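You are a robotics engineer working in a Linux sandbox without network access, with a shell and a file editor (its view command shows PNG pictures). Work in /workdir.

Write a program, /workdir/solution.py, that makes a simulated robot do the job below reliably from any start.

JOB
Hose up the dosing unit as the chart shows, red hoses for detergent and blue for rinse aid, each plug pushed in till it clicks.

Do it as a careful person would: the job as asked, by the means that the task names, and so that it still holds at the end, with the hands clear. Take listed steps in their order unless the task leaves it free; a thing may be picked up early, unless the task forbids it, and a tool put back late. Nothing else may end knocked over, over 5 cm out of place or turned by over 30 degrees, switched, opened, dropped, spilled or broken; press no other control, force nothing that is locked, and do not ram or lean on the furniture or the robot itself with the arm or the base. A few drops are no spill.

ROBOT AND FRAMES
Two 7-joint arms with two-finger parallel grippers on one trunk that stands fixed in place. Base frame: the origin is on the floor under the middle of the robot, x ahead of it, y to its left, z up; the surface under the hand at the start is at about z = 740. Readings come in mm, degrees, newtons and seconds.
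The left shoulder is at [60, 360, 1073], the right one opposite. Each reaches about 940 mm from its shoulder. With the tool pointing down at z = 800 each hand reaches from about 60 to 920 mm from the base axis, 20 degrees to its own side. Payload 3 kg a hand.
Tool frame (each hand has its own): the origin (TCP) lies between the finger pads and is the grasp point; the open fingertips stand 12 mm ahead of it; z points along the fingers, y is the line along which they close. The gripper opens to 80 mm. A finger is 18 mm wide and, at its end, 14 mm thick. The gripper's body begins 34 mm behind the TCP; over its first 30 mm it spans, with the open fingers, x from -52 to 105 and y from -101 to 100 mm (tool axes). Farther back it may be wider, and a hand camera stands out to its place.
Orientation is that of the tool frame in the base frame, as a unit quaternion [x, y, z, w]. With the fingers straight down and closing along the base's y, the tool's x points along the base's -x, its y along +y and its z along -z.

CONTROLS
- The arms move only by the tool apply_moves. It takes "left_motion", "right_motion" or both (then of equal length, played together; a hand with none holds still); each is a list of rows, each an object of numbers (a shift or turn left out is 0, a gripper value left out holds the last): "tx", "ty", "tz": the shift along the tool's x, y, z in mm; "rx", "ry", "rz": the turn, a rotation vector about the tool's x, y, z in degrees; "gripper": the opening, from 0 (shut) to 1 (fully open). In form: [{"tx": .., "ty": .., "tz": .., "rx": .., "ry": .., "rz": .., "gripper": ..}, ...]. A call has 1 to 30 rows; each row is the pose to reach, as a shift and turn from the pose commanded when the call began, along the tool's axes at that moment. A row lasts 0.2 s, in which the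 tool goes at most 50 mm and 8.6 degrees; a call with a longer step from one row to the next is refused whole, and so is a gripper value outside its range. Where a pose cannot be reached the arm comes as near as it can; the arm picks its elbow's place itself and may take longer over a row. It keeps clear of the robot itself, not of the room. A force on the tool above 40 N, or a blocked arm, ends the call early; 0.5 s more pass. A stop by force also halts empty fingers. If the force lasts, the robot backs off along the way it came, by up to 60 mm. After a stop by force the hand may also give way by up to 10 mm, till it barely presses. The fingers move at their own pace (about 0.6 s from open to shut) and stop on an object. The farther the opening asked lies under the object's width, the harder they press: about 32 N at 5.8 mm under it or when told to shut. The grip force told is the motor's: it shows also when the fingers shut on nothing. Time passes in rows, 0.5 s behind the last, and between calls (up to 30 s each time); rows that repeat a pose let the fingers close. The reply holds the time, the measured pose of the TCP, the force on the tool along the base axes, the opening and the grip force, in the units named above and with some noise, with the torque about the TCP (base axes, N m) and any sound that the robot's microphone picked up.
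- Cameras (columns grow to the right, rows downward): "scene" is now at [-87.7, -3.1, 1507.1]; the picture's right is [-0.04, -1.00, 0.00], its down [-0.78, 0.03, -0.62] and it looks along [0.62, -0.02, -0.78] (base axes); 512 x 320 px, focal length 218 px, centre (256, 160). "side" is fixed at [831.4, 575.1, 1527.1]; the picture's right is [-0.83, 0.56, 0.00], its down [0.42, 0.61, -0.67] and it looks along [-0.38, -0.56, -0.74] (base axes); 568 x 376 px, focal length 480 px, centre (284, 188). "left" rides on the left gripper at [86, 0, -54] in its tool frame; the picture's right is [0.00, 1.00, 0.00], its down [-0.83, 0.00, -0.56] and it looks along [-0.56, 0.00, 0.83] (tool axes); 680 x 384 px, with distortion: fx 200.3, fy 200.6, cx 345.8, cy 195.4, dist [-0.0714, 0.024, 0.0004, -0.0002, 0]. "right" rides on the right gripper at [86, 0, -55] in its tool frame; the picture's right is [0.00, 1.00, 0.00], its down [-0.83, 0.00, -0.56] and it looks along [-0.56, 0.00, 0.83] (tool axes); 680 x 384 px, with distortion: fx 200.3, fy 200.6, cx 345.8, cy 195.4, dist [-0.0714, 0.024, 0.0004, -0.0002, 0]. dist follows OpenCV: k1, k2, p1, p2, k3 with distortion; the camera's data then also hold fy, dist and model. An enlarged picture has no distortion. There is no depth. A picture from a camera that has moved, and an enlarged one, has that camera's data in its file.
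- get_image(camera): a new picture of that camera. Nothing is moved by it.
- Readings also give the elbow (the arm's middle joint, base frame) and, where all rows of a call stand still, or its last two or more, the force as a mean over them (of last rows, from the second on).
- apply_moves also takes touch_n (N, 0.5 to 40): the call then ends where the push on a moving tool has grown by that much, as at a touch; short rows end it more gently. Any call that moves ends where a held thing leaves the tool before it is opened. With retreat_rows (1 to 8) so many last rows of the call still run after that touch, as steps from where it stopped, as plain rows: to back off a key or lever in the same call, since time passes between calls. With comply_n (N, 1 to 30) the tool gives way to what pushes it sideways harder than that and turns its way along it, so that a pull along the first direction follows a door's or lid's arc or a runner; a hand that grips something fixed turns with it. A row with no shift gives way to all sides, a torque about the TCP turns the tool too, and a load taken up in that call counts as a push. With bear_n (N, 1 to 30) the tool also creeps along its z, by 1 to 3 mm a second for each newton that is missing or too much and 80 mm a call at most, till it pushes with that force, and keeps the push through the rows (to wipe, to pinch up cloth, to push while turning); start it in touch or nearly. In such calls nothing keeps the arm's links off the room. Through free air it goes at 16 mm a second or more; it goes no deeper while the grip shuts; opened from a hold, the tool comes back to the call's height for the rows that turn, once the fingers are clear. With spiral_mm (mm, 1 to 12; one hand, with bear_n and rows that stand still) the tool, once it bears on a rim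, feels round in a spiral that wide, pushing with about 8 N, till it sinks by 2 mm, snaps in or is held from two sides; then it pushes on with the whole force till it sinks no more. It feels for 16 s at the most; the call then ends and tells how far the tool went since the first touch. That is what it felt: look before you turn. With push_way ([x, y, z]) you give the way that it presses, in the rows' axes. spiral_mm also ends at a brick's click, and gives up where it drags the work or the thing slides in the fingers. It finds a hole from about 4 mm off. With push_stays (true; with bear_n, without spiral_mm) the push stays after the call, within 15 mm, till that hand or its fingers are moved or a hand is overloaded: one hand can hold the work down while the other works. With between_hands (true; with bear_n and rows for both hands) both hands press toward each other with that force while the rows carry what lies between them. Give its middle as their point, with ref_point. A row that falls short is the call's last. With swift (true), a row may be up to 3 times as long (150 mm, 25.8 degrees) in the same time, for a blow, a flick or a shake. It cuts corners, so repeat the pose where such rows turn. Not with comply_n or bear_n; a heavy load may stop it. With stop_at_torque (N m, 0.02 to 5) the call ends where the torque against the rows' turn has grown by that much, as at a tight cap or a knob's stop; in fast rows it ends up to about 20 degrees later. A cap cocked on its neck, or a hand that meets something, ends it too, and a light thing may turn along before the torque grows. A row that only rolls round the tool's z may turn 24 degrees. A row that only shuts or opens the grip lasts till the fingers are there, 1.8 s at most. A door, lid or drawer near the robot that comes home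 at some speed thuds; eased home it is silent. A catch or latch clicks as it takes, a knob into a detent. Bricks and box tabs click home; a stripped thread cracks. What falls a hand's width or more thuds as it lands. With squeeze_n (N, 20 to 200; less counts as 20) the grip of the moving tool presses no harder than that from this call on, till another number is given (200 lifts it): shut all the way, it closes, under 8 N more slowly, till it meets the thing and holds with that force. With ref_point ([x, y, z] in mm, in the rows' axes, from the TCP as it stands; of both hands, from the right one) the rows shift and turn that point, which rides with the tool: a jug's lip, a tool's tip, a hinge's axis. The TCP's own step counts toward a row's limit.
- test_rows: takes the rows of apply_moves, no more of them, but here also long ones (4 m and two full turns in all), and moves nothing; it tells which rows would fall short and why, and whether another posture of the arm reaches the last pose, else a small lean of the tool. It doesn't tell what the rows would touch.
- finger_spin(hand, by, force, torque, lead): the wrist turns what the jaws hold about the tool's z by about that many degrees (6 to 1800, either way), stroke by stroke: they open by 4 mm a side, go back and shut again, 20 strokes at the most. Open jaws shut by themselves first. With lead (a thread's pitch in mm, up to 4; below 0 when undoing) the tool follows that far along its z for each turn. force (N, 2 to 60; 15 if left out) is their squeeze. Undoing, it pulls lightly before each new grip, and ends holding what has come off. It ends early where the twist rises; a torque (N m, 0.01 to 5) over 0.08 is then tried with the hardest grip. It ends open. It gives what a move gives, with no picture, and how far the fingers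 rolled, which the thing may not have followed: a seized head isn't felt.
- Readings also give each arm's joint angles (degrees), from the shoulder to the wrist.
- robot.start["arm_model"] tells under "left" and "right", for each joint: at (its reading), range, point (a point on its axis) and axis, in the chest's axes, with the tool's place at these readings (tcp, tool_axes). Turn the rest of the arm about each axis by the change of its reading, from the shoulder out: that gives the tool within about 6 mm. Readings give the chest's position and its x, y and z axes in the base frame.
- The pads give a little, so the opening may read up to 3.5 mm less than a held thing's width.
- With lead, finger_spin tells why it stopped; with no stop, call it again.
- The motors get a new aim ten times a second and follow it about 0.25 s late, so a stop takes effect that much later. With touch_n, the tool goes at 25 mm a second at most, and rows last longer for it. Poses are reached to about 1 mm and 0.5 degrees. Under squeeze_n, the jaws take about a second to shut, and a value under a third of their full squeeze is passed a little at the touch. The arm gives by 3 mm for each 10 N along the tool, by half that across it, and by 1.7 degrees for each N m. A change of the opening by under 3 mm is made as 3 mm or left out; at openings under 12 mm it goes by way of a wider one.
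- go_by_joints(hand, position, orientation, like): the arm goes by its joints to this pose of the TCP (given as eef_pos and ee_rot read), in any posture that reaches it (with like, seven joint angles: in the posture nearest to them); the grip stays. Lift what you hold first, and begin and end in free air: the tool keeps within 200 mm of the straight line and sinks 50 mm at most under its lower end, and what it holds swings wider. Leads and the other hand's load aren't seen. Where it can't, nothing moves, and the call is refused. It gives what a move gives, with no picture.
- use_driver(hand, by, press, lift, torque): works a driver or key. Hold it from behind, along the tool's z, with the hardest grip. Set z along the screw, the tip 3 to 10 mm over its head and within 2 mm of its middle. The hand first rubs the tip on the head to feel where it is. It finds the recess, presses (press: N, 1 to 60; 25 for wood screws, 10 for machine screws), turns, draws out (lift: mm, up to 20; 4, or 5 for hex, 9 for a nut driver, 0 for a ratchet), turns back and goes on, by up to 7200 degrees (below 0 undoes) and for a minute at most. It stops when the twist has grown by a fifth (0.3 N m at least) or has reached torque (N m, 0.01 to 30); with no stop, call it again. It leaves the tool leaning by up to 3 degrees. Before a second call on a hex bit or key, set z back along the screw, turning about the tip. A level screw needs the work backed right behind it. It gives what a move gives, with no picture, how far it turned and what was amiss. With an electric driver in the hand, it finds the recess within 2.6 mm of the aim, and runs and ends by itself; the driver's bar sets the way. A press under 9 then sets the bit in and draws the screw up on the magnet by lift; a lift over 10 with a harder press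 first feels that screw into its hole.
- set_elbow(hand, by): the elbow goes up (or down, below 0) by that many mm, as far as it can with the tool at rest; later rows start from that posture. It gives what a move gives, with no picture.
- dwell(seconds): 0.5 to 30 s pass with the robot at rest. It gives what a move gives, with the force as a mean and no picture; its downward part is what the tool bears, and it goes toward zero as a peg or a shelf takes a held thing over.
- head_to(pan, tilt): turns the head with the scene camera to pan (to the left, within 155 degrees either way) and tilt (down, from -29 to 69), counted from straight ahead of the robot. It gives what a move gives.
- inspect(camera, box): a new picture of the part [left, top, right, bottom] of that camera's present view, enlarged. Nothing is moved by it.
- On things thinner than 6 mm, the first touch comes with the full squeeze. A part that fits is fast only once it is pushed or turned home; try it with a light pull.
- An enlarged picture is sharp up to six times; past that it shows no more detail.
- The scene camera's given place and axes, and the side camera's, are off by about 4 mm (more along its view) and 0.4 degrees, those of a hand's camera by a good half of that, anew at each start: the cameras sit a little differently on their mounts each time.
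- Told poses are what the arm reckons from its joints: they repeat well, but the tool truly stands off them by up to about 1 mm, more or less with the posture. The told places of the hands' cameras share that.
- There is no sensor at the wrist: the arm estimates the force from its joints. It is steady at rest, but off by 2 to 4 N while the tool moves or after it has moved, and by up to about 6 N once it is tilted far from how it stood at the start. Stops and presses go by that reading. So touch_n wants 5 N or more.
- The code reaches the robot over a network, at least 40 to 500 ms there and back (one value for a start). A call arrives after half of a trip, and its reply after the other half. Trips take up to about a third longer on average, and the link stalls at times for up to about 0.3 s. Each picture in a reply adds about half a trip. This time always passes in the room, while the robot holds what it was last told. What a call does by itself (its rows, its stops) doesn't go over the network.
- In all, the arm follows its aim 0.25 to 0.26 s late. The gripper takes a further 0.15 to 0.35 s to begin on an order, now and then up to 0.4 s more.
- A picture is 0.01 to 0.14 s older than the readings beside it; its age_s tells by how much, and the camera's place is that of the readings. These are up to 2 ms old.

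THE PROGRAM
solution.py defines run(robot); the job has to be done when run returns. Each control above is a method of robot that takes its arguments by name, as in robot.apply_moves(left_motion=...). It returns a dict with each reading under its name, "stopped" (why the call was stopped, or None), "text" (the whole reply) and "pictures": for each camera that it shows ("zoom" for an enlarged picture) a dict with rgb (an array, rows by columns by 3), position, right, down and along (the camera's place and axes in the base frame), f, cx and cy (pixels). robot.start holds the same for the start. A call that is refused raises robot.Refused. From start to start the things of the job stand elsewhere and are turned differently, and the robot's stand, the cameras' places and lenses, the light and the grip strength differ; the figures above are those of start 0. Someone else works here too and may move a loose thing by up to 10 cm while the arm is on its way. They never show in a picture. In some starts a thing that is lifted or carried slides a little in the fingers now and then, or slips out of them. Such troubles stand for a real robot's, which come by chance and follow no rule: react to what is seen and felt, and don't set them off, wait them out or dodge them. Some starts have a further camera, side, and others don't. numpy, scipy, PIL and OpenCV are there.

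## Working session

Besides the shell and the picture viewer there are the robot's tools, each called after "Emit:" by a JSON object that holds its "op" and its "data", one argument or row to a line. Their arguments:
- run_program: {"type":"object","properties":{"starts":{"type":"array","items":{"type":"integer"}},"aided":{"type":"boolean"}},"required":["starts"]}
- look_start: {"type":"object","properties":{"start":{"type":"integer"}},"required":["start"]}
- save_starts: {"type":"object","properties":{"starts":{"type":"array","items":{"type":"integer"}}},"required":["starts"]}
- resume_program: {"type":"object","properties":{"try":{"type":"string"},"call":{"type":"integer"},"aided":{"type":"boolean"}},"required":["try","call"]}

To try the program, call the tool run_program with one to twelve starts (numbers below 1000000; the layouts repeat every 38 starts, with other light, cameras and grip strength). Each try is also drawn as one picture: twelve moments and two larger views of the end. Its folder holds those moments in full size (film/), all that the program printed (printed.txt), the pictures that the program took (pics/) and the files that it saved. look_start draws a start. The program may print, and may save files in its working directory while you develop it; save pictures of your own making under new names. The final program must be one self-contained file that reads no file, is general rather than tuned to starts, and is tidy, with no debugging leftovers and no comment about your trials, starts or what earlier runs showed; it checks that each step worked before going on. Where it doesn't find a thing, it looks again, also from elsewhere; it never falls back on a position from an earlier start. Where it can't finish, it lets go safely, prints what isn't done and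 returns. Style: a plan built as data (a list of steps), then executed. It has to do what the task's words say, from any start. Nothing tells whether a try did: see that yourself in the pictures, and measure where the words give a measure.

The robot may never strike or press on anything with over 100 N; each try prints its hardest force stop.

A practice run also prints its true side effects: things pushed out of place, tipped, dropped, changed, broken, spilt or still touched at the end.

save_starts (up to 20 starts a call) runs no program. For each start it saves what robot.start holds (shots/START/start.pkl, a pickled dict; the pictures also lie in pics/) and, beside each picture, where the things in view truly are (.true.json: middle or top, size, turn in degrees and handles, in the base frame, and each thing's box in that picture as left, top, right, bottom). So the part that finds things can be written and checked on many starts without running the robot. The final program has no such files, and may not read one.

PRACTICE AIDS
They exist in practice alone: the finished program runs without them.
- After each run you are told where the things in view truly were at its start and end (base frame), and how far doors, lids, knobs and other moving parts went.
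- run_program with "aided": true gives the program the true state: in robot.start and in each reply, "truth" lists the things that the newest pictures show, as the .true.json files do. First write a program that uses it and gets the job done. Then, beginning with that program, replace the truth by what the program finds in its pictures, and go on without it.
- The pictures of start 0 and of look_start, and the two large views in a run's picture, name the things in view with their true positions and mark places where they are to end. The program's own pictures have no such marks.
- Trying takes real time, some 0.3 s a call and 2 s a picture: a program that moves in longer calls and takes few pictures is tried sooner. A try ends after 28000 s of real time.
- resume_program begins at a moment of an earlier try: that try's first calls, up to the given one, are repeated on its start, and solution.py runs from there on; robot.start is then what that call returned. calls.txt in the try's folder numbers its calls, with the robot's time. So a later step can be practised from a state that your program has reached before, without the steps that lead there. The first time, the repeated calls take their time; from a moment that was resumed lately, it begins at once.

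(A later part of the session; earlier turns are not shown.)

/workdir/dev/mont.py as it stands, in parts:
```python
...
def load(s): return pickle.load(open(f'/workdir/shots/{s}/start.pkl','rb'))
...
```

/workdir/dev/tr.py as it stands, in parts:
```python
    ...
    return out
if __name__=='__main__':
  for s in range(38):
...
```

```bash
cd /workdir; cat > dev/base.py <<'E'
import math, pickle, time
import numpy as np, cv2
from scipy.spatial.transform import Rotation as Rot
A=lambda *v: np.array(v,float)
def unit(v): v=np.asarray(v,float); return v/np.linalg.norm(v)
def frame(z,x):
    z=unit(z); x=np.asarray(x,float); x=unit(x-z*(x@z)); return np.column_stack([x,np.cross(z,x),z])
DOWN=frame([0,0,-1],[-1,0,0])
class Bot:
    def __init__(s,robot): s.r=robot; s.last=robot.start; s.n=0
    def pose(s,h): return np.array(s.last[h+'_eef_pos'],float),Rot.from_quat(s.last[h+'_ee_rot']).as_matrix()
    def call(s,name,**k):
        r=getattr(s.r,name)(**k)
        if 'left_eef_pos' in r: s.last=r
        return r
    def rows(s,h,p,R,n,g=None):
        p0,R0=s.pose(h); d=R0.T@(p-p0); w=Rot.from_matrix(R0.T@R).as_rotvec(degrees=True); out=[]
        for i in range(1,n+1):
            row=dict(zip(('tx','ty','tz','rx','ry','rz'),map(float,np.r_[d,w]*i/n)))
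            if g is not None: row['gripper']=g
            out.append(row)
        return out
    def move(s,goals,mm=40,deg=8,g=None,**k):
        n=1
        for h,(p,R) in goals.items():
            p0,R0=s.pose(h); n=max(n,math.ceil(np.linalg.norm(p-p0)/mm),math.ceil(np.degrees(Rot.from_matrix(R0.T@R).magnitude())/deg))
        while True:
            m={h+'_motion':s.rows(h,p,R,n,g)[:30] for h,(p,R) in goals.items()}
            r=s.call('apply_moves',**m,**k)
            if n<=30 or r['stopped']: return r
            n-=30
    def save(s,name,obj): pickle.dump(obj,open(name+'.pkl','wb'))
    def shot(s,cam,name,box=None):
        r=s.call('get_image',camera=cam) if box is None else s.call('inspect',camera=cam,box=box)
        s.save(name,r); return r
E
cat dev/base.py > solution.py; cat >> solution.py <<'E'
def run(robot):
    b=Bot(robot)
    print(robot.start.get('truth'))
    r=b.move({'left':(A(600,130,960),DOWN),'right':(A(600,-200,900),DOWN)})
    print(r['text']); print(r.keys(), r['pictures'].keys())
    r=b.shot('left','l1'); print(r['text'], r.keys())
    b.shot('right','r1')
    r=b.shot('left','l1z',[200,60,480,220]); print(r['text'],{k:(v if k!='rgb' else v.shape) for k,v in r['pictures']['zoom'].items()})
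    r=b.shot('right','r1z',[230,60,430,200]); print(r['text'],{k:(v if k!='rgb' else v.shape) for k,v in r['pictures']['zoom'].items()})
    b.move({'left':(A(520,300,900),DOWN),'right':(A(560,-330,830),DOWN)})
    b.shot('left','l2'); b.shot('right','r2')
    b.shot('left','l2z',[200,60,480,220]); b.shot('right','r2z',[230,30,430,170])
    # look at the right hand with the left camera
    b.move({'left':(A(450,200,1000),DOWN),'right':(A(450,-150,1000),DOWN)})
    Rl=frame([0,-math.sin(math.radians(56)),-math.cos(math.radians(56))],[0,0,-1])
    r=b.move({'left':(A(450,130,1020),Rl)}); print(r['text'])
    b.shot('left','l3'); b.shot('left','l3z',[240,90,450,280])
    b.move({'right':(A(450,-150,1000),frame([0,0,-1],[0,1,0]))})
    b.shot('left','l4'); b.shot('left','l4z',[240,90,450,280])
    b.move({'right':(A(450,-150,1000),frame([0,0,-1],[0,-1,0]))},g=0.2)
    b.shot('left','l5'); b.shot('left','l5z',[240,90,450,280])
    r=b.shot('scene','s1z',[180,100,330,190]); print(r['pictures']['zoom']['rgb'].shape)
    print(r.get('truth'))
E
```

```text
(no output)
```

Emit:
{"op": "run_program", "data": {
  "starts": [0],
  "aided": true
}}

```text
start 0: the program ran to its end; ended at 19 s after 21 calls; force stops 0; side effects: none; picture: runs/003_start0/film.png
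truly, at the start (base frame, mm): red hose middle [409.0, 113.0, 744.0]; red hose plug middle [397.0, 377.0, 748.0], turned -74.0 degrees; red hose plug middle [423.0, -151.0, 748.0], turned -95.0 degrees; blue hose middle [440.0, -25.0, 744.0]; blue hose plug middle [451.0, 239.0, 748.0], turned 14.0 degrees; blue hose plug middle [419.0, -287.0, 748.0], turned 49.0 degrees; red hose middle [525.0, -100.0, 746.0]; red hose plug middle [538.0, 162.0, 749.0], turned 83.0 degrees; red hose plug middle [516.0, -361.0, 748.0], turned -9.0 degrees; blue hose middle [519.0, 47.0, 746.0]; blue hose plug middle [554.0, 307.0, 748.0], turned 157.0 degrees; blue hose plug middle [481.0, -212.0, 748.0], turned 30.0 degrees; blanking plug middle [658.0, -235.0, 798.0], turned 90.0 degrees; stacking post middle [478.0, 480.0, 785.0], turned 90.0 degrees; hose chart middle [846.0, 19.0, 903.0], turned -105.0 degrees; orange marker peg middle [420.0, 509.0, 767.0], turned 90.0 degrees
truly, at the end (base frame, mm): red hose middle [409.0, 113.0, 744.0]; red hose plug middle [397.0, 377.0, 748.0], turned -74.0 degrees; red hose plug middle [423.0, -151.0, 748.0], turned -95.0 degrees; blue hose middle [440.0, -25.0, 744.0]; blue hose plug middle [451.0, 239.0, 748.0], turned 14.0 degrees; blue hose plug middle [419.0, -287.0, 748.0], turned 49.0 degrees; red hose middle [525.0, -100.0, 746.0]; red hose plug middle [538.0, 162.0, 749.0], turned 83.0 degrees; red hose plug middle [516.0, -361.0, 748.0], turned -9.0 degrees; blue hose middle [519.0, 47.0, 746.0]; blue hose plug middle [554.0, 307.0, 748.0], turned 157.0 degrees; blue hose plug middle [481.0, -212.0, 748.0], turned 30.0 degrees; blanking plug middle [658.0, -235.0, 798.0], turned 90.0 degrees; stacking post middle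 [478.0, 480.0, 785.0], turned 90.0 degrees; hose chart middle [846.0, 19.0, 903.0], turned -105.0 degrees
turn about the tool's z of: [170.0, -240.0]
chest position: [-0.0, 0.2, 1073.0]
chest axes: [[1.0, 0.0, 0.0001], [0.0, 1.0, -0.0002], [-0.0001, 0.0002, 1.0]]
head pan, tilt: [-2.3, 51.6]
(320, 512, 3)
[{'name': 'red hose', 'centre': [409.0, 113.0, 744.0], 'corners': [[399.0, 353.0, 748.0], [421.0, -127.0, 748.0], [421.0, -127.0, 748.0], [399.0, 353.0, 748.0]], 'top_z': 749.0}, {'name': 'red hose plug', 'centre': [397.0, 377.0, 748.0], 'size': [17.0, 17.0, 51.0], 'yaw': -74.0, 'tilt': 90, 'foot_top_z': [740.0, 757.0]}, {'name': 'red hose plug', 'centre': [423.0, -151.0, 748.0], 'size': [17.0, 17.0, 51.0], 'yaw': -95.0, 'tilt': 90, 'foot_top_z': [740.0, 757.0]}, {'name': 'blue hose', 'centre': [440.0, -25.0, 744.0], 'corners': [[420.0, -264.0, 748.0], [420.0, -264.0, 748.0], [452.0, 216.0, 748.0], [452.0, 216.0, 748.0]], 'top_z': 749.0}, {'name': 'blue hose plug', 'centre': [451.0, 239.0, 748.0], 'size': [17.0, 17.0, 51.0], 'yaw': 14.0, 'tilt': 90, 'foot_top_z': [740.0, 757.0]}, {'name': 'blue hose plug', 'centre': [419.0, -287.0, 748.0], 'size': [17.0, 17.0, 51.0], 'yaw': 49.0, 'tilt': 90, 'foot_top_z': [740.0, 757.0]}, {'name': 'red hose', 'centre': [525.0, -100.0, 746.0], 'corners': [[536.0, 138.0, 750.0], [518.0, -338.0, 748.0], [518.0, -338.0, 748.0], [536.0, 138.0, 750.0]], 'top_z': 752.0}, {'name': 'red hose plug', 'centre': [538.0, 162.0, 749.0], 'size': [17.0, 17.0, 51.0], 'yaw': 83.0, 'tilt': 87, 'foot_top_z': [739.0, 759.0]}, {'name': 'red hose plug', 'centre': [516.0, -361.0, 748.0], 'size': [17.0, 17.0, 51.0], 'yaw': -9.0, 'tilt': 90, 'foot_top_z': [740.0, 757.0]}, {'name': 'blue hose', 'centre': [519.0, 47.0, 746.0], 'corners': [[486.0, -189.0, 749.0], [486.0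, -189.0, 749.0], [551.0, 284.0, 749.0], [551.0, 284.0, 749.0]], 'top_z': 752.0}, {'name': 'blue hose plug', 'centre': [554.0, 307.0, 748.0], 'size': [17.0, 17.0, 51.0], 'yaw': 157.0, 'tilt': 90, 'foot_top_z': [740.0, 757.0]}, {'name': 'blue hose plug', 'centre': [481.0, -212.0, 748.0], 'size': [17.0, 17.0, 51.0], 'yaw': 30.0, 'tilt': 90, 'foot_top_z': [740.0, 757.0]}, {'name': 'blanking plug', 'centre': [658.0, -235.0, 798.0], 'size': [17.0, 17.0, 51.0], 'yaw': 90.0, 'tilt': 0, 'foot_top_z': [772.0, 823.0]}, {'name': 'stacking post', 'centre': [478.0, 480.0, 785.0], 'size': [22.0, 22.0, 70.0], 'yaw': 90.0, 'tilt': 0, 'foot_top_z': [750.0, 820.0]}, {'name': 'hose chart', 'centre': [846.0, 19.0, 903.0], 'size': [420.0, 193.0, 325.0], 'yaw': -105.0, 'tilt': 0, 'foot_top_z': [740.0, 1065.0]}]
```

```bash
cd /workdir; ls -R runs/003_start0 | head -90; cut -c1-700 runs/003_start0/printed.txt; cat runs/003_start0/calls.txt | cut -c1-200
```

```text
runs/003_start0:
calls.txt
film
film.png
l1.pkl
l1z.pkl
l2.pkl
l2z.pkl
l3.pkl
l3z.pkl
l4.pkl
l4z.pkl
l5.pkl
l5z.pkl
pics
printed.txt
r1.pkl
r1z.pkl
r2.pkl
r2z.pkl
s1z.pkl
solution.py

runs/003_start0/film:
00_0s.png
01_0s.png
02_5s.png
03_5s.png
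04_5s.png
05_10s.png
06_10s.png
07_19s.png
08_19s.png
09_19s.png
10_19s.png
11_19s.png

runs/003_start0/pics:
000_left.json
000_left.png
000_right.json
000_right.png
000_scene.json
000_scene.png
000_side.json
000_side.png
002_left.json
002_left.png
003_right.json
003_right.png
004_zoom.json
004_zoom.png
005_zoom.json
005_zoom.png
007_left.json
007_left.png
008_right.json
008_right.png
009_zoom.json
009_zoom.png
011_zoom.json
011_zoom.png
015_left.json
015_left.png
016_zoom.json
016_zoom.png
018_left.json
018_left.png
019_zoom.json
019_zoom.png
022_left.json
022_left.png
023_zoom.json
023_zoom.png
024_zoom.json
024_zoom.png
[{'name': 'red hose', 'centre': [409.0, 113.0, 744.0], 'corners': [[399.0, 353.0, 748.0], [421.0, -127.0, 748.0], [421.0, -127.0, 748.0], [399.0, 353.0, 748.0]], 'top_z': 749.0}, {'name': 'red hose plug', 'centre': [397.0, 377.0, 748.0], 'size': [17.0, 17.0, 51.0], 'yaw': -74.0, 'tilt': 90, 'foot_top_z': [740.0, 757.0]}, {'name': 'red hose plug', 'centre': [423.0, -151.0, 748.0], 'size': [17.0, 17.0, 51.0], 'yaw': -95.0, 'tilt': 90, 'foot_top_z': [740.0, 757.0]}, {'name': 'blue hose', 'centre': [440.0, -25.0, 744.0], 'corners': [[420.0, -264.0, 748.0], [420.0, -264.0, 748.0], [452.0, 216.0, 748.0], [452.0, 216.0, 748.0]], 'top_z': 749.0}, {'name': 'blue hose plug', 'centre': [451.0, 239.0, 7
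time: 2.1
left_eef_pos: [599.8, 129.6, 960.0]
left_ee_rot: [0.0, 1.0, 0.0, 0.0]
left_force: [0.1, 0.5, -0.7]
left_ft_torque: [0.04, 0.01, -0.03]
left_finger_gap: 80.1
left_gripper_force: 0.1
left_joint angles: [16.4, 14.1, 7.0, 117.5, -2.3, 48.5, 24.7]
left_elbow: [206.9, 306.1, 1359.7]
right_eef_pos: [599.6, -200.2, 899.9]
right_ee_rot: [-0.001, 1.0, 0.0, 0.0]
right_force: [0.8, -0.8, 0.8]
right_ft_torque: [0.07, 0.11, -0.07]
right_finger_gap: 80.1
right_gripper_force: 0.0
right_joint angles: [10.0, 16.6, 6.6, 124.4, -2.9, 39.2, 18.4]
right_elbow: [223.9, -321.9, 1353.1]
left joints allow a turn about the tool's z of: [240.0, -100.0]
right joints allow a turn about the tool's z of: [110.0, -260.0]
chest position: [0.2, 0.0, 1073.0]
chest axes: [[1.0, 0.0, 0.0], [0.0, 1.0, 0.0], [0.0, 0.0, 1.0]]
head pan, tilt: [-2.3, 51.6]
dict_keys(['stopped', 'text', 'time', 'left_eef_pos', 'left_ee_rot', 'left_force', 'left_ft_torque', 'left_finger_gap', 'left_gripper_force', 'left_joint angles', 'left_elbow', 'right_eef_pos', 'right_ee_rot', 'right_force', 'right_ft_torque', 'right_finger_gap', 'right_gripper_force', 'right_joint angles', 'right_elbow', "left joints allow a turn about the tool's z of", "right joints allow a turn about the tool's z of", 'chest position', 'chest axes', 'head pan, tilt', 'truth', 'pictures']) dict_keys([])
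taken dict_keys(['stopped', 'text', 'taken', 'truth', 'pictures'])
2.30 times; it has an f, cx and cy of its own {'position': array([ 514.2,  128.3, 1014.7]), 'right': array([0.0024, 1.    , 0.    ]), 'down': array([ 0.8266, -0.002 ,  0.5628]), 'along': array([ 0.5628, -0.0013, -0.8266]), 'f': 459.8, 'cx': 354.1, 'cy': 326.7, 'age_s': 0.086, 'rgb': (385, 680, 3)}
2.63 times; it has an f, cx and cy of its own {'position': array([ 512.5, -199.7,  955.2]), 'right': array([ 9.e-04,  1.e+00, -1.e-04]), 'down': array([ 8.270e-01, -7.000e-04,  5.623e-01]), 'along': array([ 5.623e-01, -5.000e-04, -8.270e-01]), 'f': 527.3, 'cx': 384.1, 'cy': 372.5, 'age_s': 0.116, 'rgb': (385, 680, 3)}
time: 10.3
left_eef_pos: [450.1, 130.1, 1020.4]
left_ee_rot: [0.626, 0.622, -0.332, 0.332]
left_force: [1.4, 0.6, 3.4]
left_ft_torque: [0.32, -0.16, -0.26]
left_finger_gap: 80.1
left_gripper_force: 0.1
left_joint angles: [66.0, -21.2, -48.2, 151.1, 62.6, 42.7, -121.1]
left_elbow: [91.4, 443.1, 1388.0]
right_eef_pos: [449.6, -149.4, 999.7]
right_ee_rot: [0.004, 1.0, -0.001, 0.0]
right_force: [0.2, -0.4, 1.1]
right_ft_torque: [0.06, -0.01, 0.06]
right_finger_gap: 80.1
right_gripper_force: 0.1
right_joint angles: [14.0, -12.8, 14.4, 143.9, 4.1, 48.6, 25.7]
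right_elbow: [62.9, -338.1, 1399.1]
left joints allow a turn about the tool's z of: [170.0, -240.0]
chest position: [-0.0, 0.2, 1073.0]
chest axes: [[1.0, 0.0, 0.0001], [0.0, 1.0, -0.0002], [-0.0001, 0.0002, 1.0]]
head pan, tilt: [-2.3, 51.6]
(320, 512, 3)
[{'name': 'red hose', 'centre': [409.0, 113.0, 744.0], 'corners': [[399.0, 353.0, 748.0], [421.0, -127.0, 748.0], [421.0, -127.0, 748.0], [399.0, 353.0, 748.0]], 'top_z': 749.0}, {'name': 'red hose plug', 'centre': [397.0, 377.0, 748.0], 'size': [17.0, 17.0, 51.0], 'yaw': -74.0, 'tilt': 90, 'foot_top_z': [740.0, 757.0]}, {'name': 'red hose plug', 'centre': [423.0, -151.0, 748.0], 'size': [17.0, 17.0, 51.0], 'yaw': -95.0, 'tilt': 90, 'foot_top_z': [740.0, 757.0]}, {'name': 'blue hose', 'centre': [440.0, -25.0, 744.0], 'corners': [[420.0, -264.0, 748.0], [420.0, -264.0, 748.0], [452.0, 216.0, 748.0], [452.0, 216.0, 748.0]], 'top_z': 749.0}, {'name': 'blue hose plug', 'centre': [451.0, 239.0, 7
1 2.1 s apply_moves
2 2.2 s get_image
3 2.3 s get_image
4 2.4 s inspect
5 2.4 s inspect
6 4.8 s apply_moves
7 4.8 s get_image
8 4.9 s get_image
9 5.0 s inspect
10 5.1 s inspect
11 7.1 s apply_moves
12 10.3 s apply_moves
13 10.3 s get_image
14 10.4 s inspect
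15 13.6 s apply_moves
16 13.7 s get_image
17 13.7 s inspect
18 18.9 s apply_moves
19 19.0 s get_image
20 19.1 s inspect
21 19.2 s inspect
```

View /workdir/runs/003_start0/film.png

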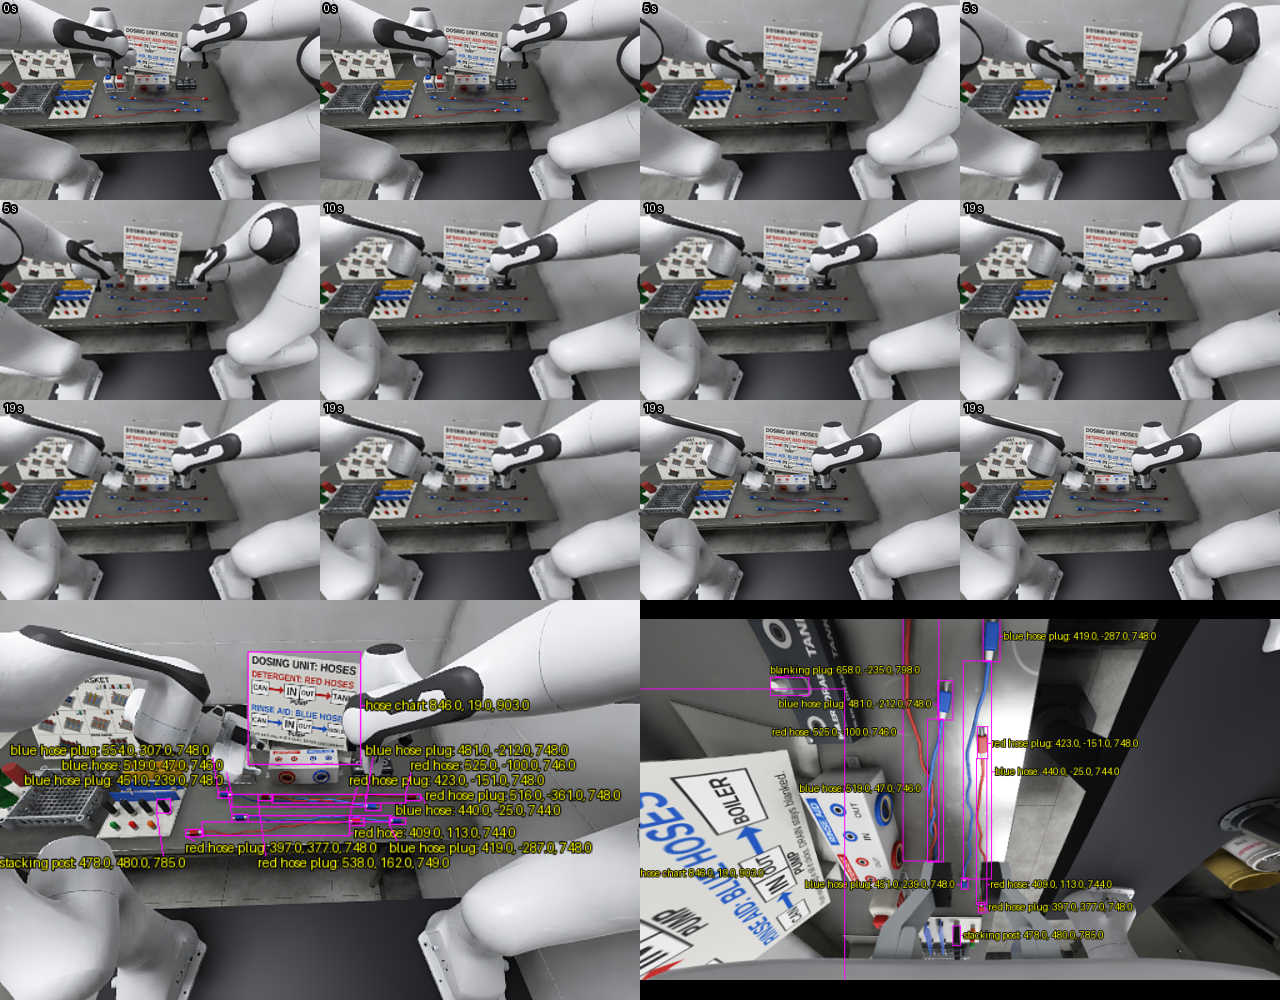

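```bash
cd /workdir; cat > dev/pm.py <<'E'
import sys,pickle,numpy as np,cv2
def pic(f):
    r=pickle.load(open(f,'rb')); return list(r['pictures'].values())[0]
def grid(ims,cols):
    h=max(i.shape[0] for i in ims); w=max(i.shape[1] for i in ims)
    ims=[np.pad(i,((0,h-i.shape[0]),(0,w-i.shape[1]),(0,0))) for i in ims]
    while len(ims)%cols: ims.append(np.zeros_like(ims[0]))
    return np.vstack([np.hstack(ims[i:i+cols]) for i in range(0,len(ims),cols)])
if __name__=='__main__':
    d=sys.argv[1]; out=sys.argv[2]; sc=float(sys.argv[3]); cols=int(sys.argv[4]); ims=[]
    for n in sys.argv[5:]:
        rot=n.endswith('^'); n=n.rstrip('^')
        im=pic(f'{d}/{n}.pkl')['rgb'][:,:,::-1].copy()
        if rot: im=im[::-1,::-1].copy()
        im=cv2.resize(im,None,fx=sc,fy=sc,interpolation=cv2.INTER_CUBIC); cv2.putText(im,n,(5,20),0,0.7,(0,255,255),2); ims.append(im)
    cv2.imwrite(out,grid(ims,cols))
E
python3 dev/pm.py runs/003_start0 view/a.png 1.3 2 l1^ l1z^ r1^ r1z^ l2z^ r2z^ r2^ s1z; python3 dev/pm.py runs/003_start0 view/b.png 1.3 2 l3 l3z l4 l4z l5 l5z
```

```text
(no output)
```

View /workdir/view/a.png

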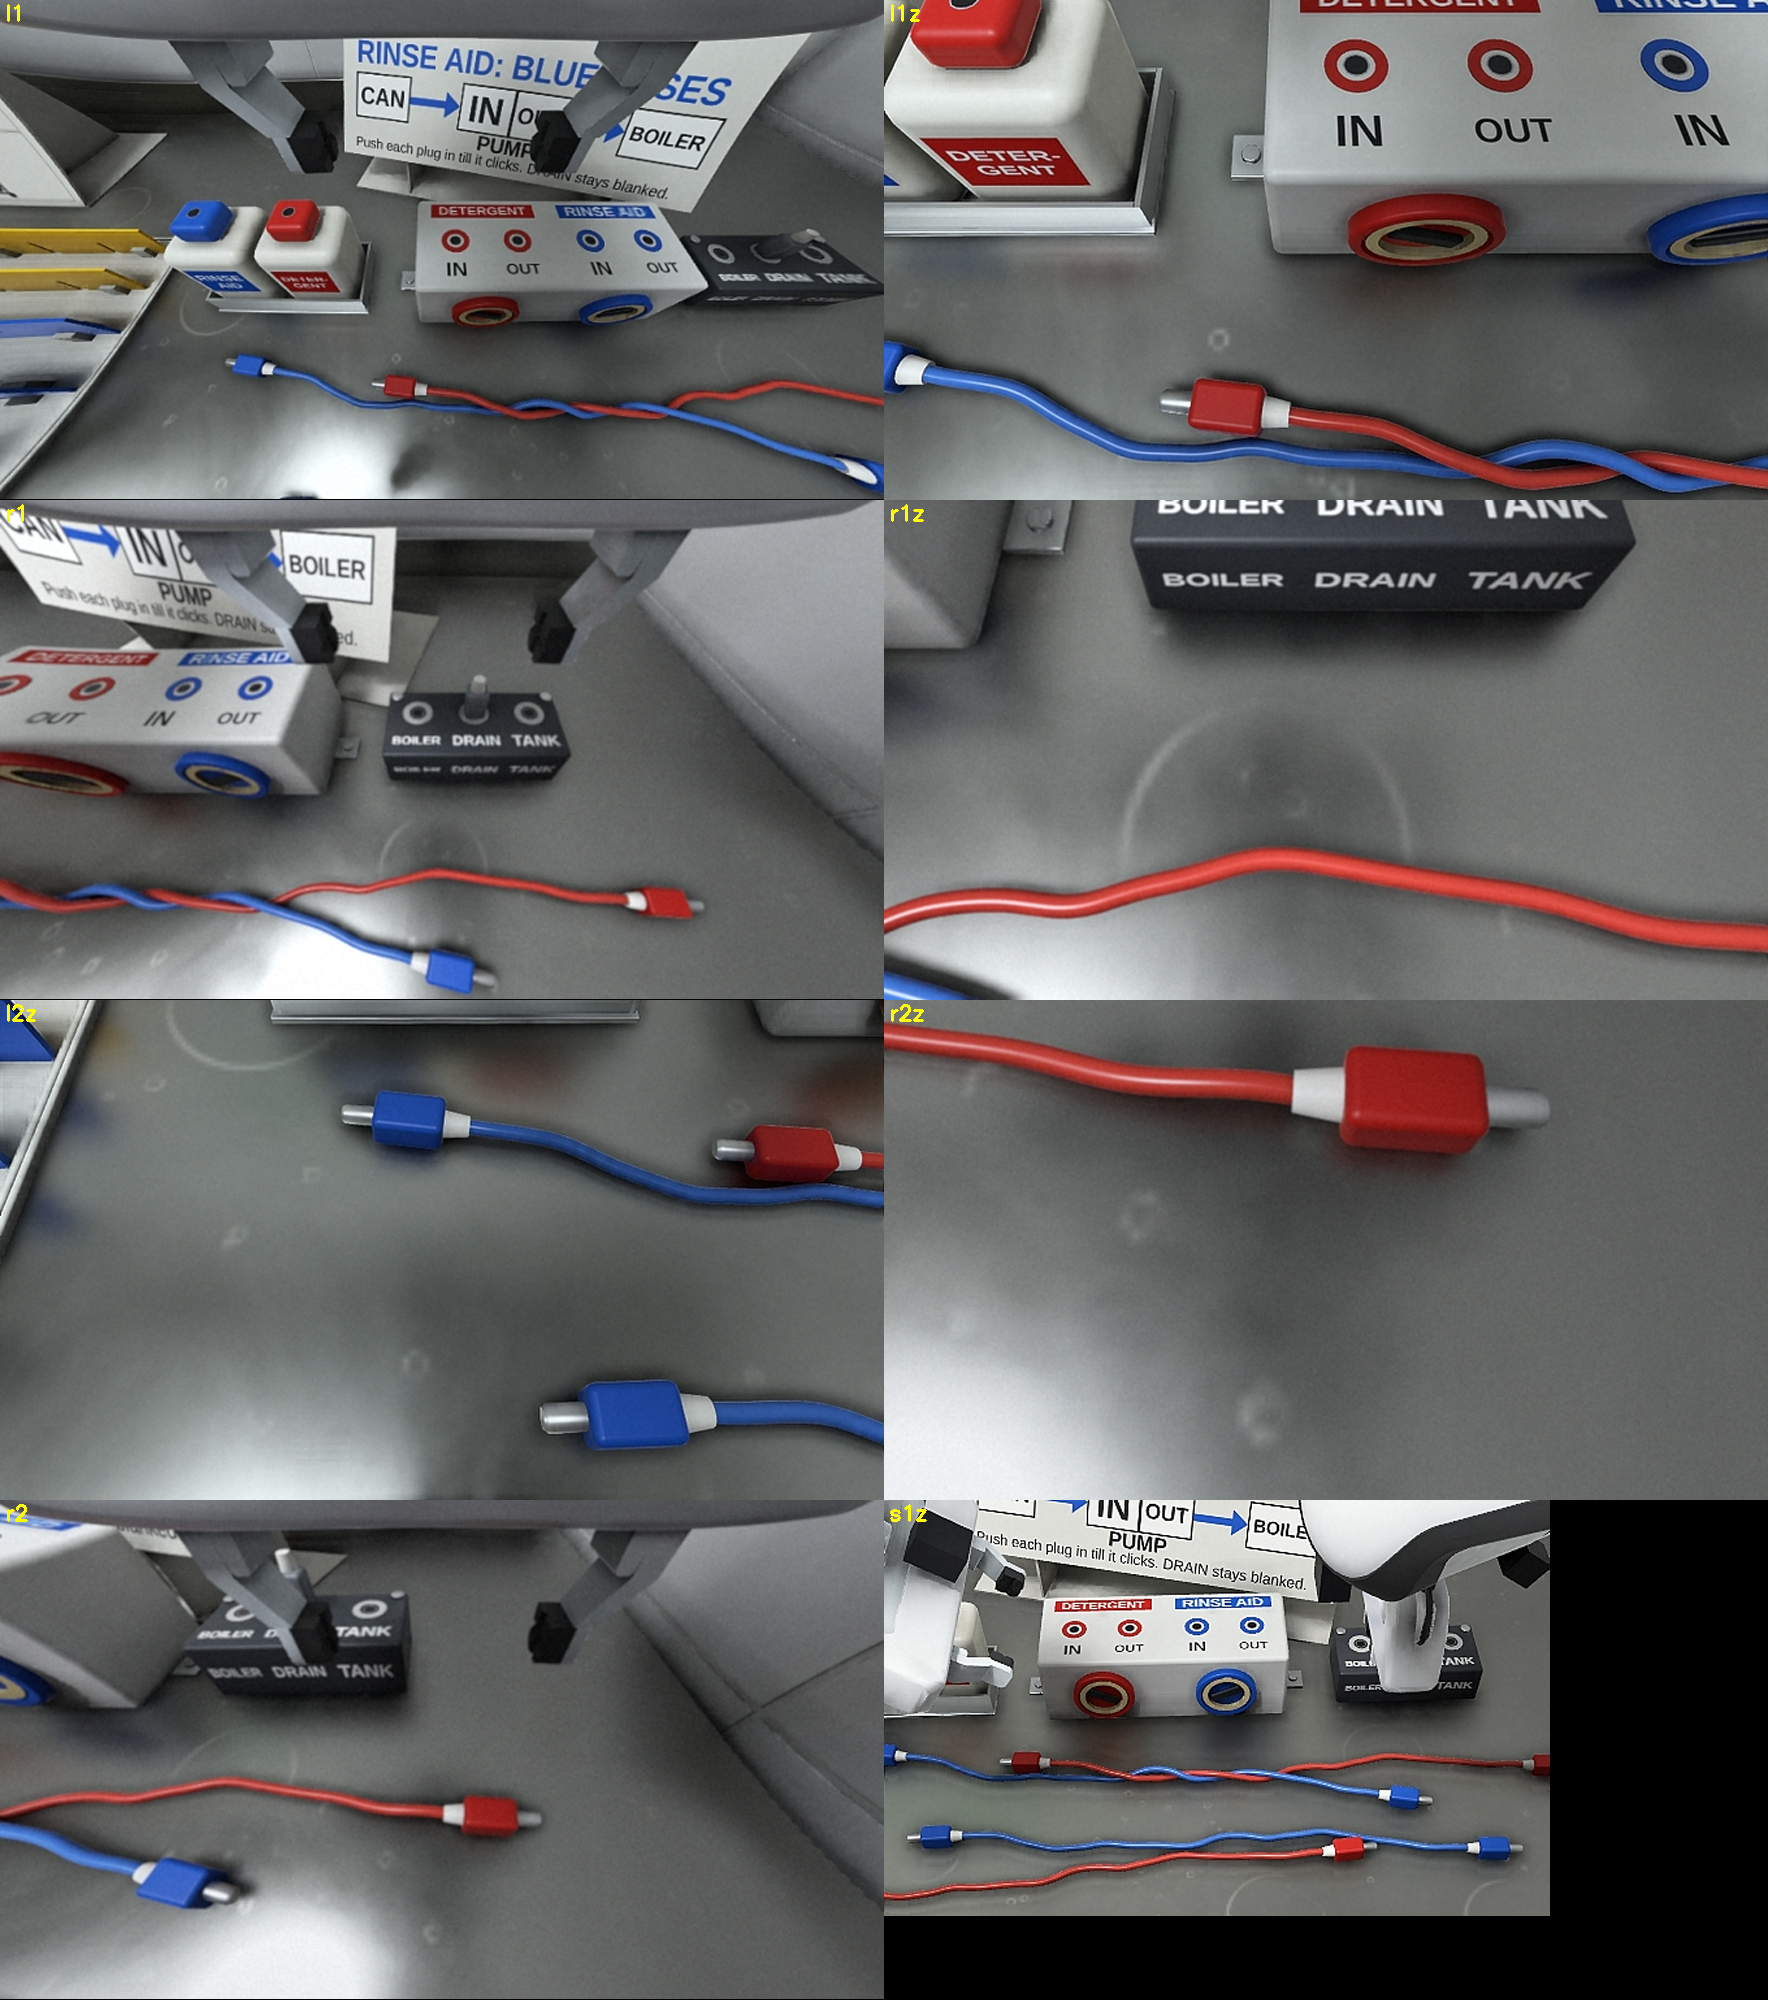

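View /workdir/view/b.png

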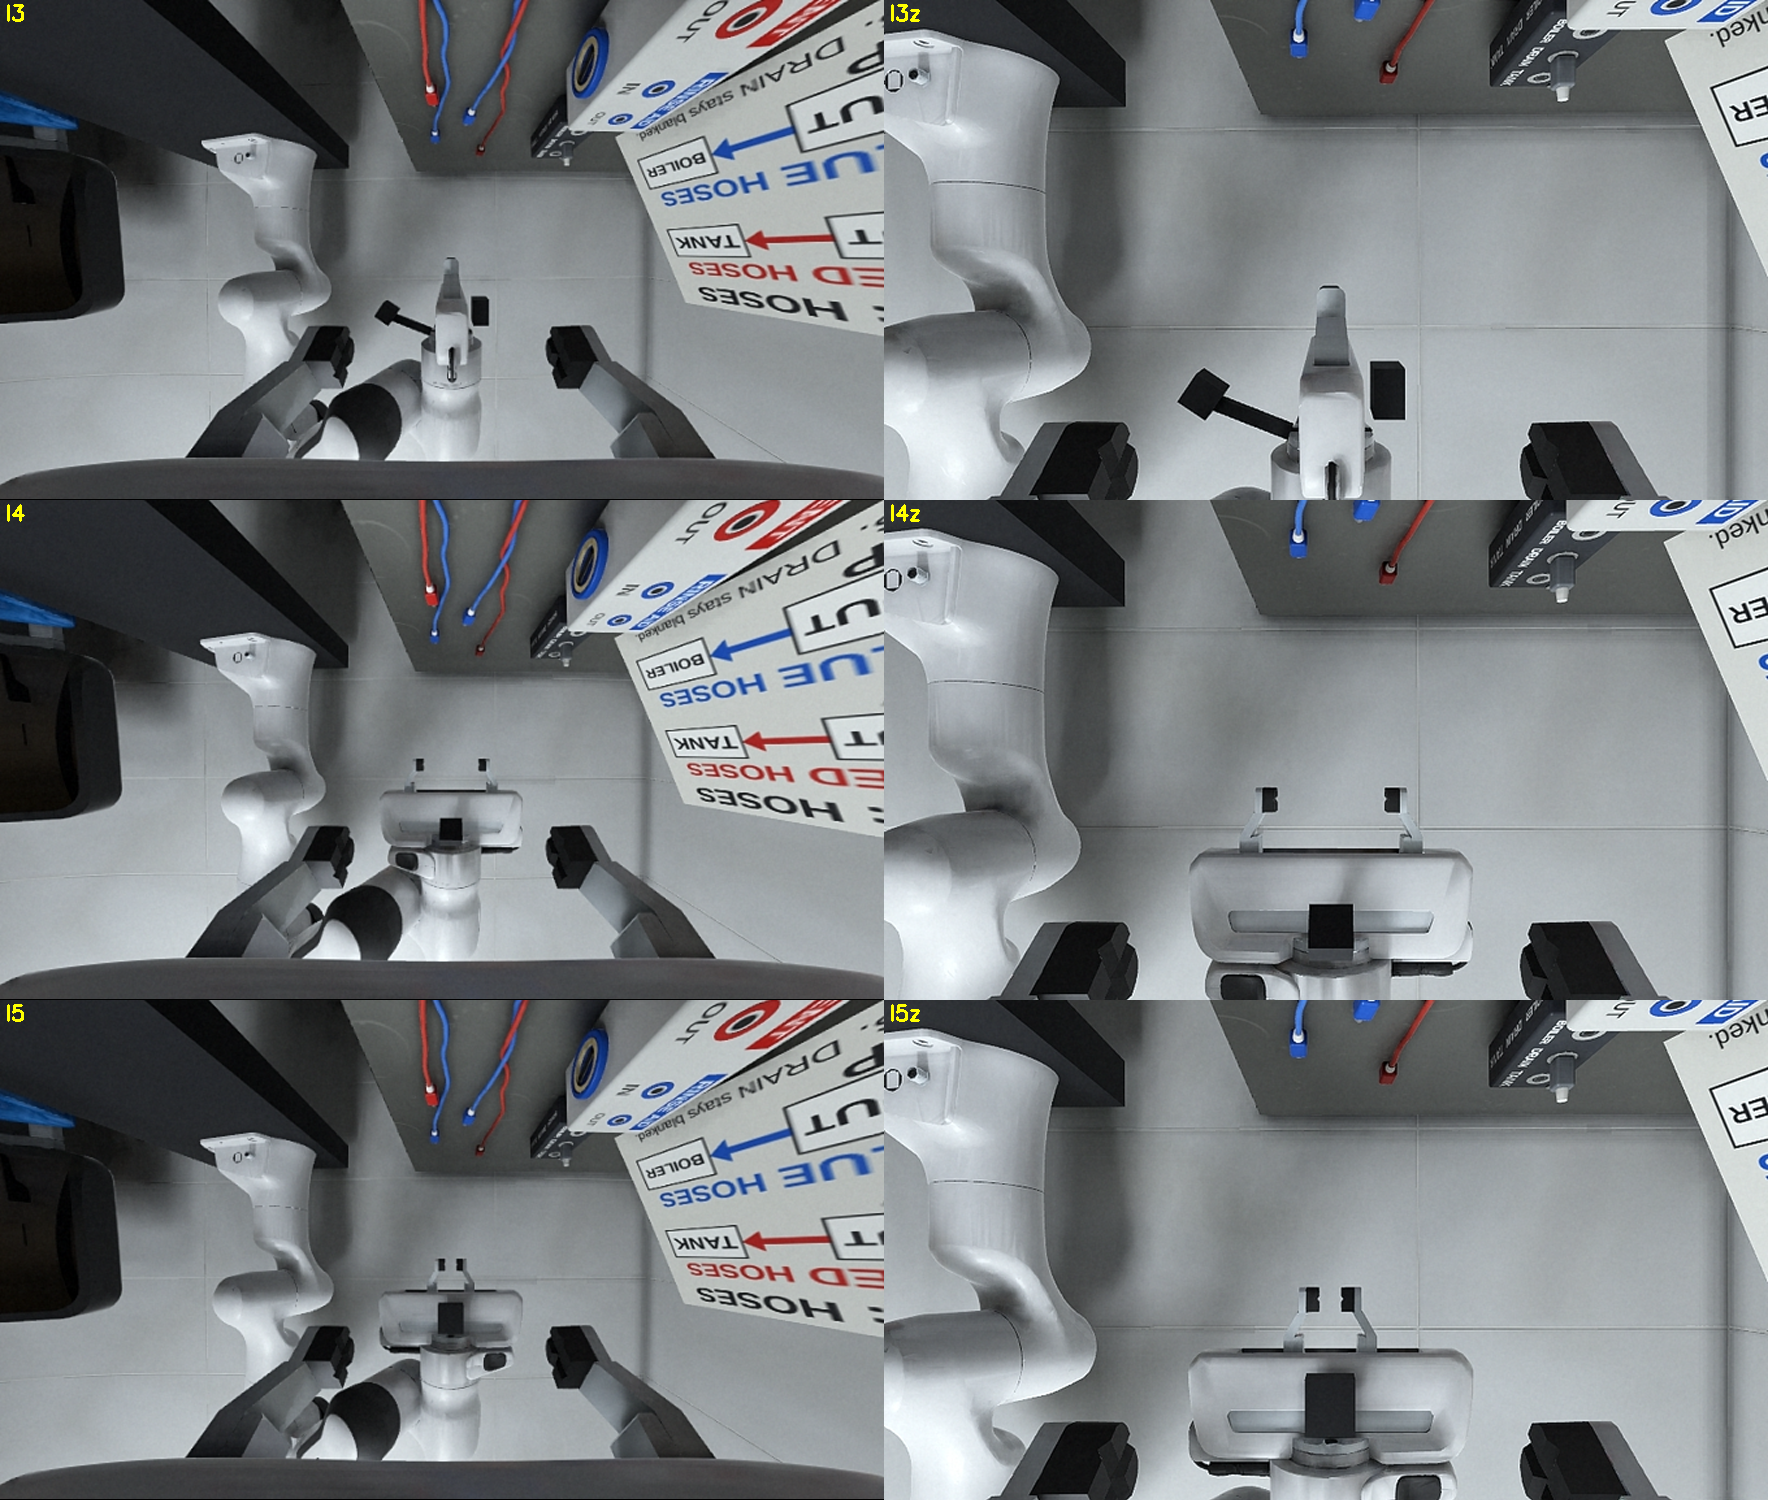

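```bash
cd /workdir; cat > dev/geo.py <<'E'
import numpy as np,cv2
def ray(c,uv):
    uv=np.asarray(uv,float).reshape(-1,2)
    if 'dist' in c:
        K=np.array([[c['f'],0,c['cx']],[0,c['fy'],c['cy']],[0,0,1]]); n=cv2.undistortPointsIter(uv[:,None],K,np.array(c['dist'],float),None,None,(3,30,1e-9))[:,0]
    else: n=(uv-[c['cx'],c['cy']])/c['f']
    return n[:,:1]*c['right']+n[:,1:]*c['down']+c['along']
def onplane(c,uv,ax,val):
    d=ray(c,uv); return c['position']+d*((val-c['position'][ax])/d[:,ax])[:,None]
def tri(obs):
    Am=np.zeros((3,3));b=np.zeros(3)
    for c,uv in obs:
        d=ray(c,uv)[0]; d/=np.linalg.norm(d); M=np.eye(3)-np.outer(d,d); Am+=M; b+=M@c['position']
    return np.linalg.solve(Am,b)
def proj(c,P):
    Q=(np.asarray(P,float).reshape(-1,3)-c['position'])@np.array([c['right'],c['down'],c['along']]).T
    x,y=Q[:,0]/Q[:,2],Q[:,1]/Q[:,2]
    if 'dist' in c:
        k1,k2,p1,p2,k3=c['dist']; r=x*x+y*y; s=1+k1*r+k2*r*r+k3*r**3
        x,y=x*s+2*p1*x*y+p2*(r+2*x*x),y*s+p1*(r+2*y*y)+2*p2*x*y
    return np.column_stack([x*c['f']+c['cx'],y*c.get('fy',c['f'])+c['cy']])
E
cat > dev/t1.py <<'E'
import sys; sys.path.insert(0,'dev')
from geo import *; from pm import *; from mont import load
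np.set_printoptions(precision=1,suppress=True)
D='runs/003_start0/'
l1,r1,l1z,r2,l3z,l5z,r2z,s1=[pic(D+n+'.pkl') for n in 'l1 r1 l1z r2 l3z l5z r2z s1z'.split()]
def R(u,v,ox=0,oy=0,H=384): return (679-((u-ox+.5)/1.3-.5),H-1-((v-oy+.5)/1.3-.5))
def N(u,v,ox=0,oy=0): return ((u-ox+.5)/1.3-.5,(v-oy+.5)/1.3-.5)
for n,a,b in [('rOUT',(517,241),(92,688)),('bIN',(590,241),(183,688)),('bOUT',(647,240),(254,687)),('boiler',(717,253),(417,712)),('tank',(814,252),(528,713)),('pumpFR',(708,286),(276,742))]:
    print(n,tri([(l1,R(*a)),(r1,R(*b,0,500))]))
st=load(0)['pictures']
def S(u,v,oy=0): return (679-((u+.5)/1.4-.5),383-((v-oy+.5)/1.4-.5))
print('rIN',tri([(l1,R(455,241)),(st['right'],S(184,246))]))
print('rcan',tri([(l1,R(286,212)),(st['right'],S(24,222))]),tri([(l1,R(286,212)),(st['left'],S(415,205))]))
print('bcan',tri([(l1,R(194,211)),(st['left'],S(347,205))]))
print('hand outline (x,z tool)')
for n,uv in dict(tip=(1328,286),cam1=(1204,368),cam2=(1178,402),cam3=(1203,421),cam4=(1229,387),box1=(1371,362),box2=(1405,368),box3=(1405,420),stalk=(1295,432),h1=(1307,368),h2=(1352,368),wl=(1272,460),wr=(1392,460)).items():
    y=-149.4+(12 if n[:3] in('cam','box') else 0)+(90 if n[0]=='h' else 0)+(45 if n=='tip' else 0)
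    p=onplane(l3z,N(*uv,884,0),1,y)[0]; print(n,np.array([449.6-p[0],999.7-p[2]]))
print('plug'); 
for uv in [(1292,1092),(1343,1090),(1486,1095),(1550,1108)]: print(onplane(r2z,R(*uv,884,1000,385),2,748.5))
print('can', onplane(l1,[R(268,212),R(320,212),R(295,200),R(292,230)],2,860))
E
python3 dev/t1.py
```

```text
rOUT [648.2  52.7 825.8]
bIN [647.9 -14.9 826.1]
bOUT [648.1 -69.8 826.5]
boiler [ 659.8 -185.6  784.7]
tank [ 657.9 -280.7  787.5]
pumpFR [ 601.7 -101.8  824.6]
rIN [648.1 108.6 825.7]
rcan [652.  245.9 861.9] [645.  241.4 866.4]
bcan [650.  322.2 862.9]
hand outline (x,z tool)
tip [ 2.1 13.5]
cam1 [ 89.9 -44.8]
cam2 [108.4 -68.9]
cam3 [ 90.7 -82.3]
cam4 [ 72.3 -58.3]
box1 [-28.  -40.7]
box2 [-51.9 -45. ]
box3 [-51.9 -81.6]
stalk [ 26.6 -93.8]
h1 [ 13.5 -30.9]
h2 [-11.4 -31. ]
wl [  43.4 -114.2]
wr [ -44.1 -114.2]
plug
[[ 520.7 -334.3  748.5]]
[[ 521.1 -344.9  748.5]]
[[ 520.  -374.4  748.5]]
[[ 517.3 -387.   748.5]]
can [[651.1 261.6 860. ]
 [650.5 218.2 860. ]
 [664.  242.9 860. ]
 [632.7 235.7 860. ]]
```

```bash
cd /workdir; cat dev/base.py > solution.py; cat >> solution.py <<'E'
TH=math.radians(40)
def hold(axis,up):
    "tool frame for a plug pointing along axis, whose top face looks along up"
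    axis=unit(axis); up=unit(up-axis*(up@axis))
    return frame(axis*math.sin(TH)-up*math.cos(TH),axis*math.cos(TH)+up*math.sin(TH))
Z=A(0,0,1)
def brief(r,h): return f"t={r['time']} stop={r['stopped']} pos={r[h+'_eef_pos']} F={r[h+'_force']} T={r[h+'_ft_torque']} gap={r[h+'_finger_gap']} gf={r[h+'_gripper_force']} q={r[h+'_joint angles']} extra={[ (k,v) for k,v in r.items() if not k.startswith(('left','right','chest','head','truth','pictures','text','time','stopped'))]}"
def run(robot):
    b=Bot(robot)
    def tr():
        r=b.call('get_image',camera='scene')
        print('   ',[(t['name'][:3],t['centre'],t.get('tilt')) for t in r['truth'] if 'hose plug' in t['name']])
    ends={'left':(A(397,377,748.5),unit([-2,24,0])),'right':(A(423,-151,748.5),unit([2,-24,0]))}
    for h in ('left','right'):
        c,a=ends[h]; R=hold(a,Z); p=c-a*4.5; p[2]=757
        print(brief(b.move({h:(p+A(0,0,120),R)},g=0.4),h))
        b.shot(h,h+'0')
        print(brief(b.move({h:(p+A(0,0,15),R)},g=0.4),h))
        b.shot(h,h+'1')
        print(brief(b.move({h:(p-A(0,0,8),R)},mm=3,touch_n=6),h))
        q,_=b.pose(h)
        print(brief(b.move({h:(q+A(0,0,1.5),R)}),h))
        print(brief(b.call('apply_moves',**{h+'_motion':[{'gripper':0}]}),h))
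        b.shot(h,h+'2')
        print(brief(b.move({h:(p+A(0,0,30),R)}),h))
        b.shot('side','side'+h)
    F=A(-1,0,0)
    r=b.move({'left':(A(420,330,930),hold(ends['left'][1],Z)),'right':(A(430,-110,930),hold(ends['right'][1],Z))}); print(brief(r,'left'));print(brief(r,'right'))
    b.shot('side','side1'); b.shot('scene','sc1',[130,60,380,216])
    r=b.move({'left':(A(480,280,950),hold(-Z,F)),'right':(A(480,-60,950),hold(-Z,F))}); print(brief(r,'left'));print(brief(r,'right'))
    b.shot('side','side2'); b.shot('scene','sc2',[130,60,380,216]); b.shot('left','left3'); b.shot('right','right3'); tr()
    R=hold(-Z,F)
    r=b.move({'left':(A(650-8,243,863+80),R),'right':(A(520,-60,950),R)}); print(brief(r,'left'));print(brief(r,'right'))
    b.shot('side','side3'); b.shot('scene','sc3',[130,60,380,216]); b.shot('left','left4'); b.shot('left','left4z',[246,100,446,300]); tr()
    r=b.move({'left':(A(650-8,243,863+36),R)}); print(brief(r,'left'))
    b.shot('left','left5z',[246,150,446,350]); b.shot('right','right5')
    r=b.call('apply_moves',left_motion=[{}]*3,bear_n=25,spiral_mm=5,push_way=list(map(float,R.T@-Z))); print(r['text'])
    b.shot('left','left6z',[246,150,446,350]); tr()
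    print(brief(b.call('apply_moves',left_motion=[{'gripper':0.4}]),'left'))
    p,_=b.pose('left'); r=b.move({'left':(p+A(-80,0,30),R)}); print(brief(r,'left'))
    r=b.move({'left':(A(400,400,1000),R)}); print(brief(r,'left'))
    b.shot('side','side4'); b.shot('scene','sc4',[130,60,380,216]);
    r=b.move({'right':(A(648-8,108.5,826+80),R)}); print(brief(r,'right'))
    b.shot('side','side5'); b.shot('right','right6'); tr()
    r=b.move({'right':(A(648-8,108.5,826+36),R)}); print(brief(r,'right'))
    r=b.call('apply_moves',right_motion=[{}]*3,bear_n=25,spiral_mm=5,push_way=list(map(float,R.T@-Z))); print(r['text'])
    b.shot('right','right7z',[246,150,446,350]); tr()
    print(brief(b.call('apply_moves',right_motion=[{'gripper':0.4}]),'right'))
    p,_=b.pose('right'); r=b.move({'right':(p+A(-80,0,30),R)}); print(brief(r,'right'))
    r=b.move({'right':(A(400,-300,1000),R)}); print(brief(r,'right'))
    b.shot('side','side6'); b.shot('scene','sc6',[130,60,380,216]); tr()
E
```

```text
(no output)
```

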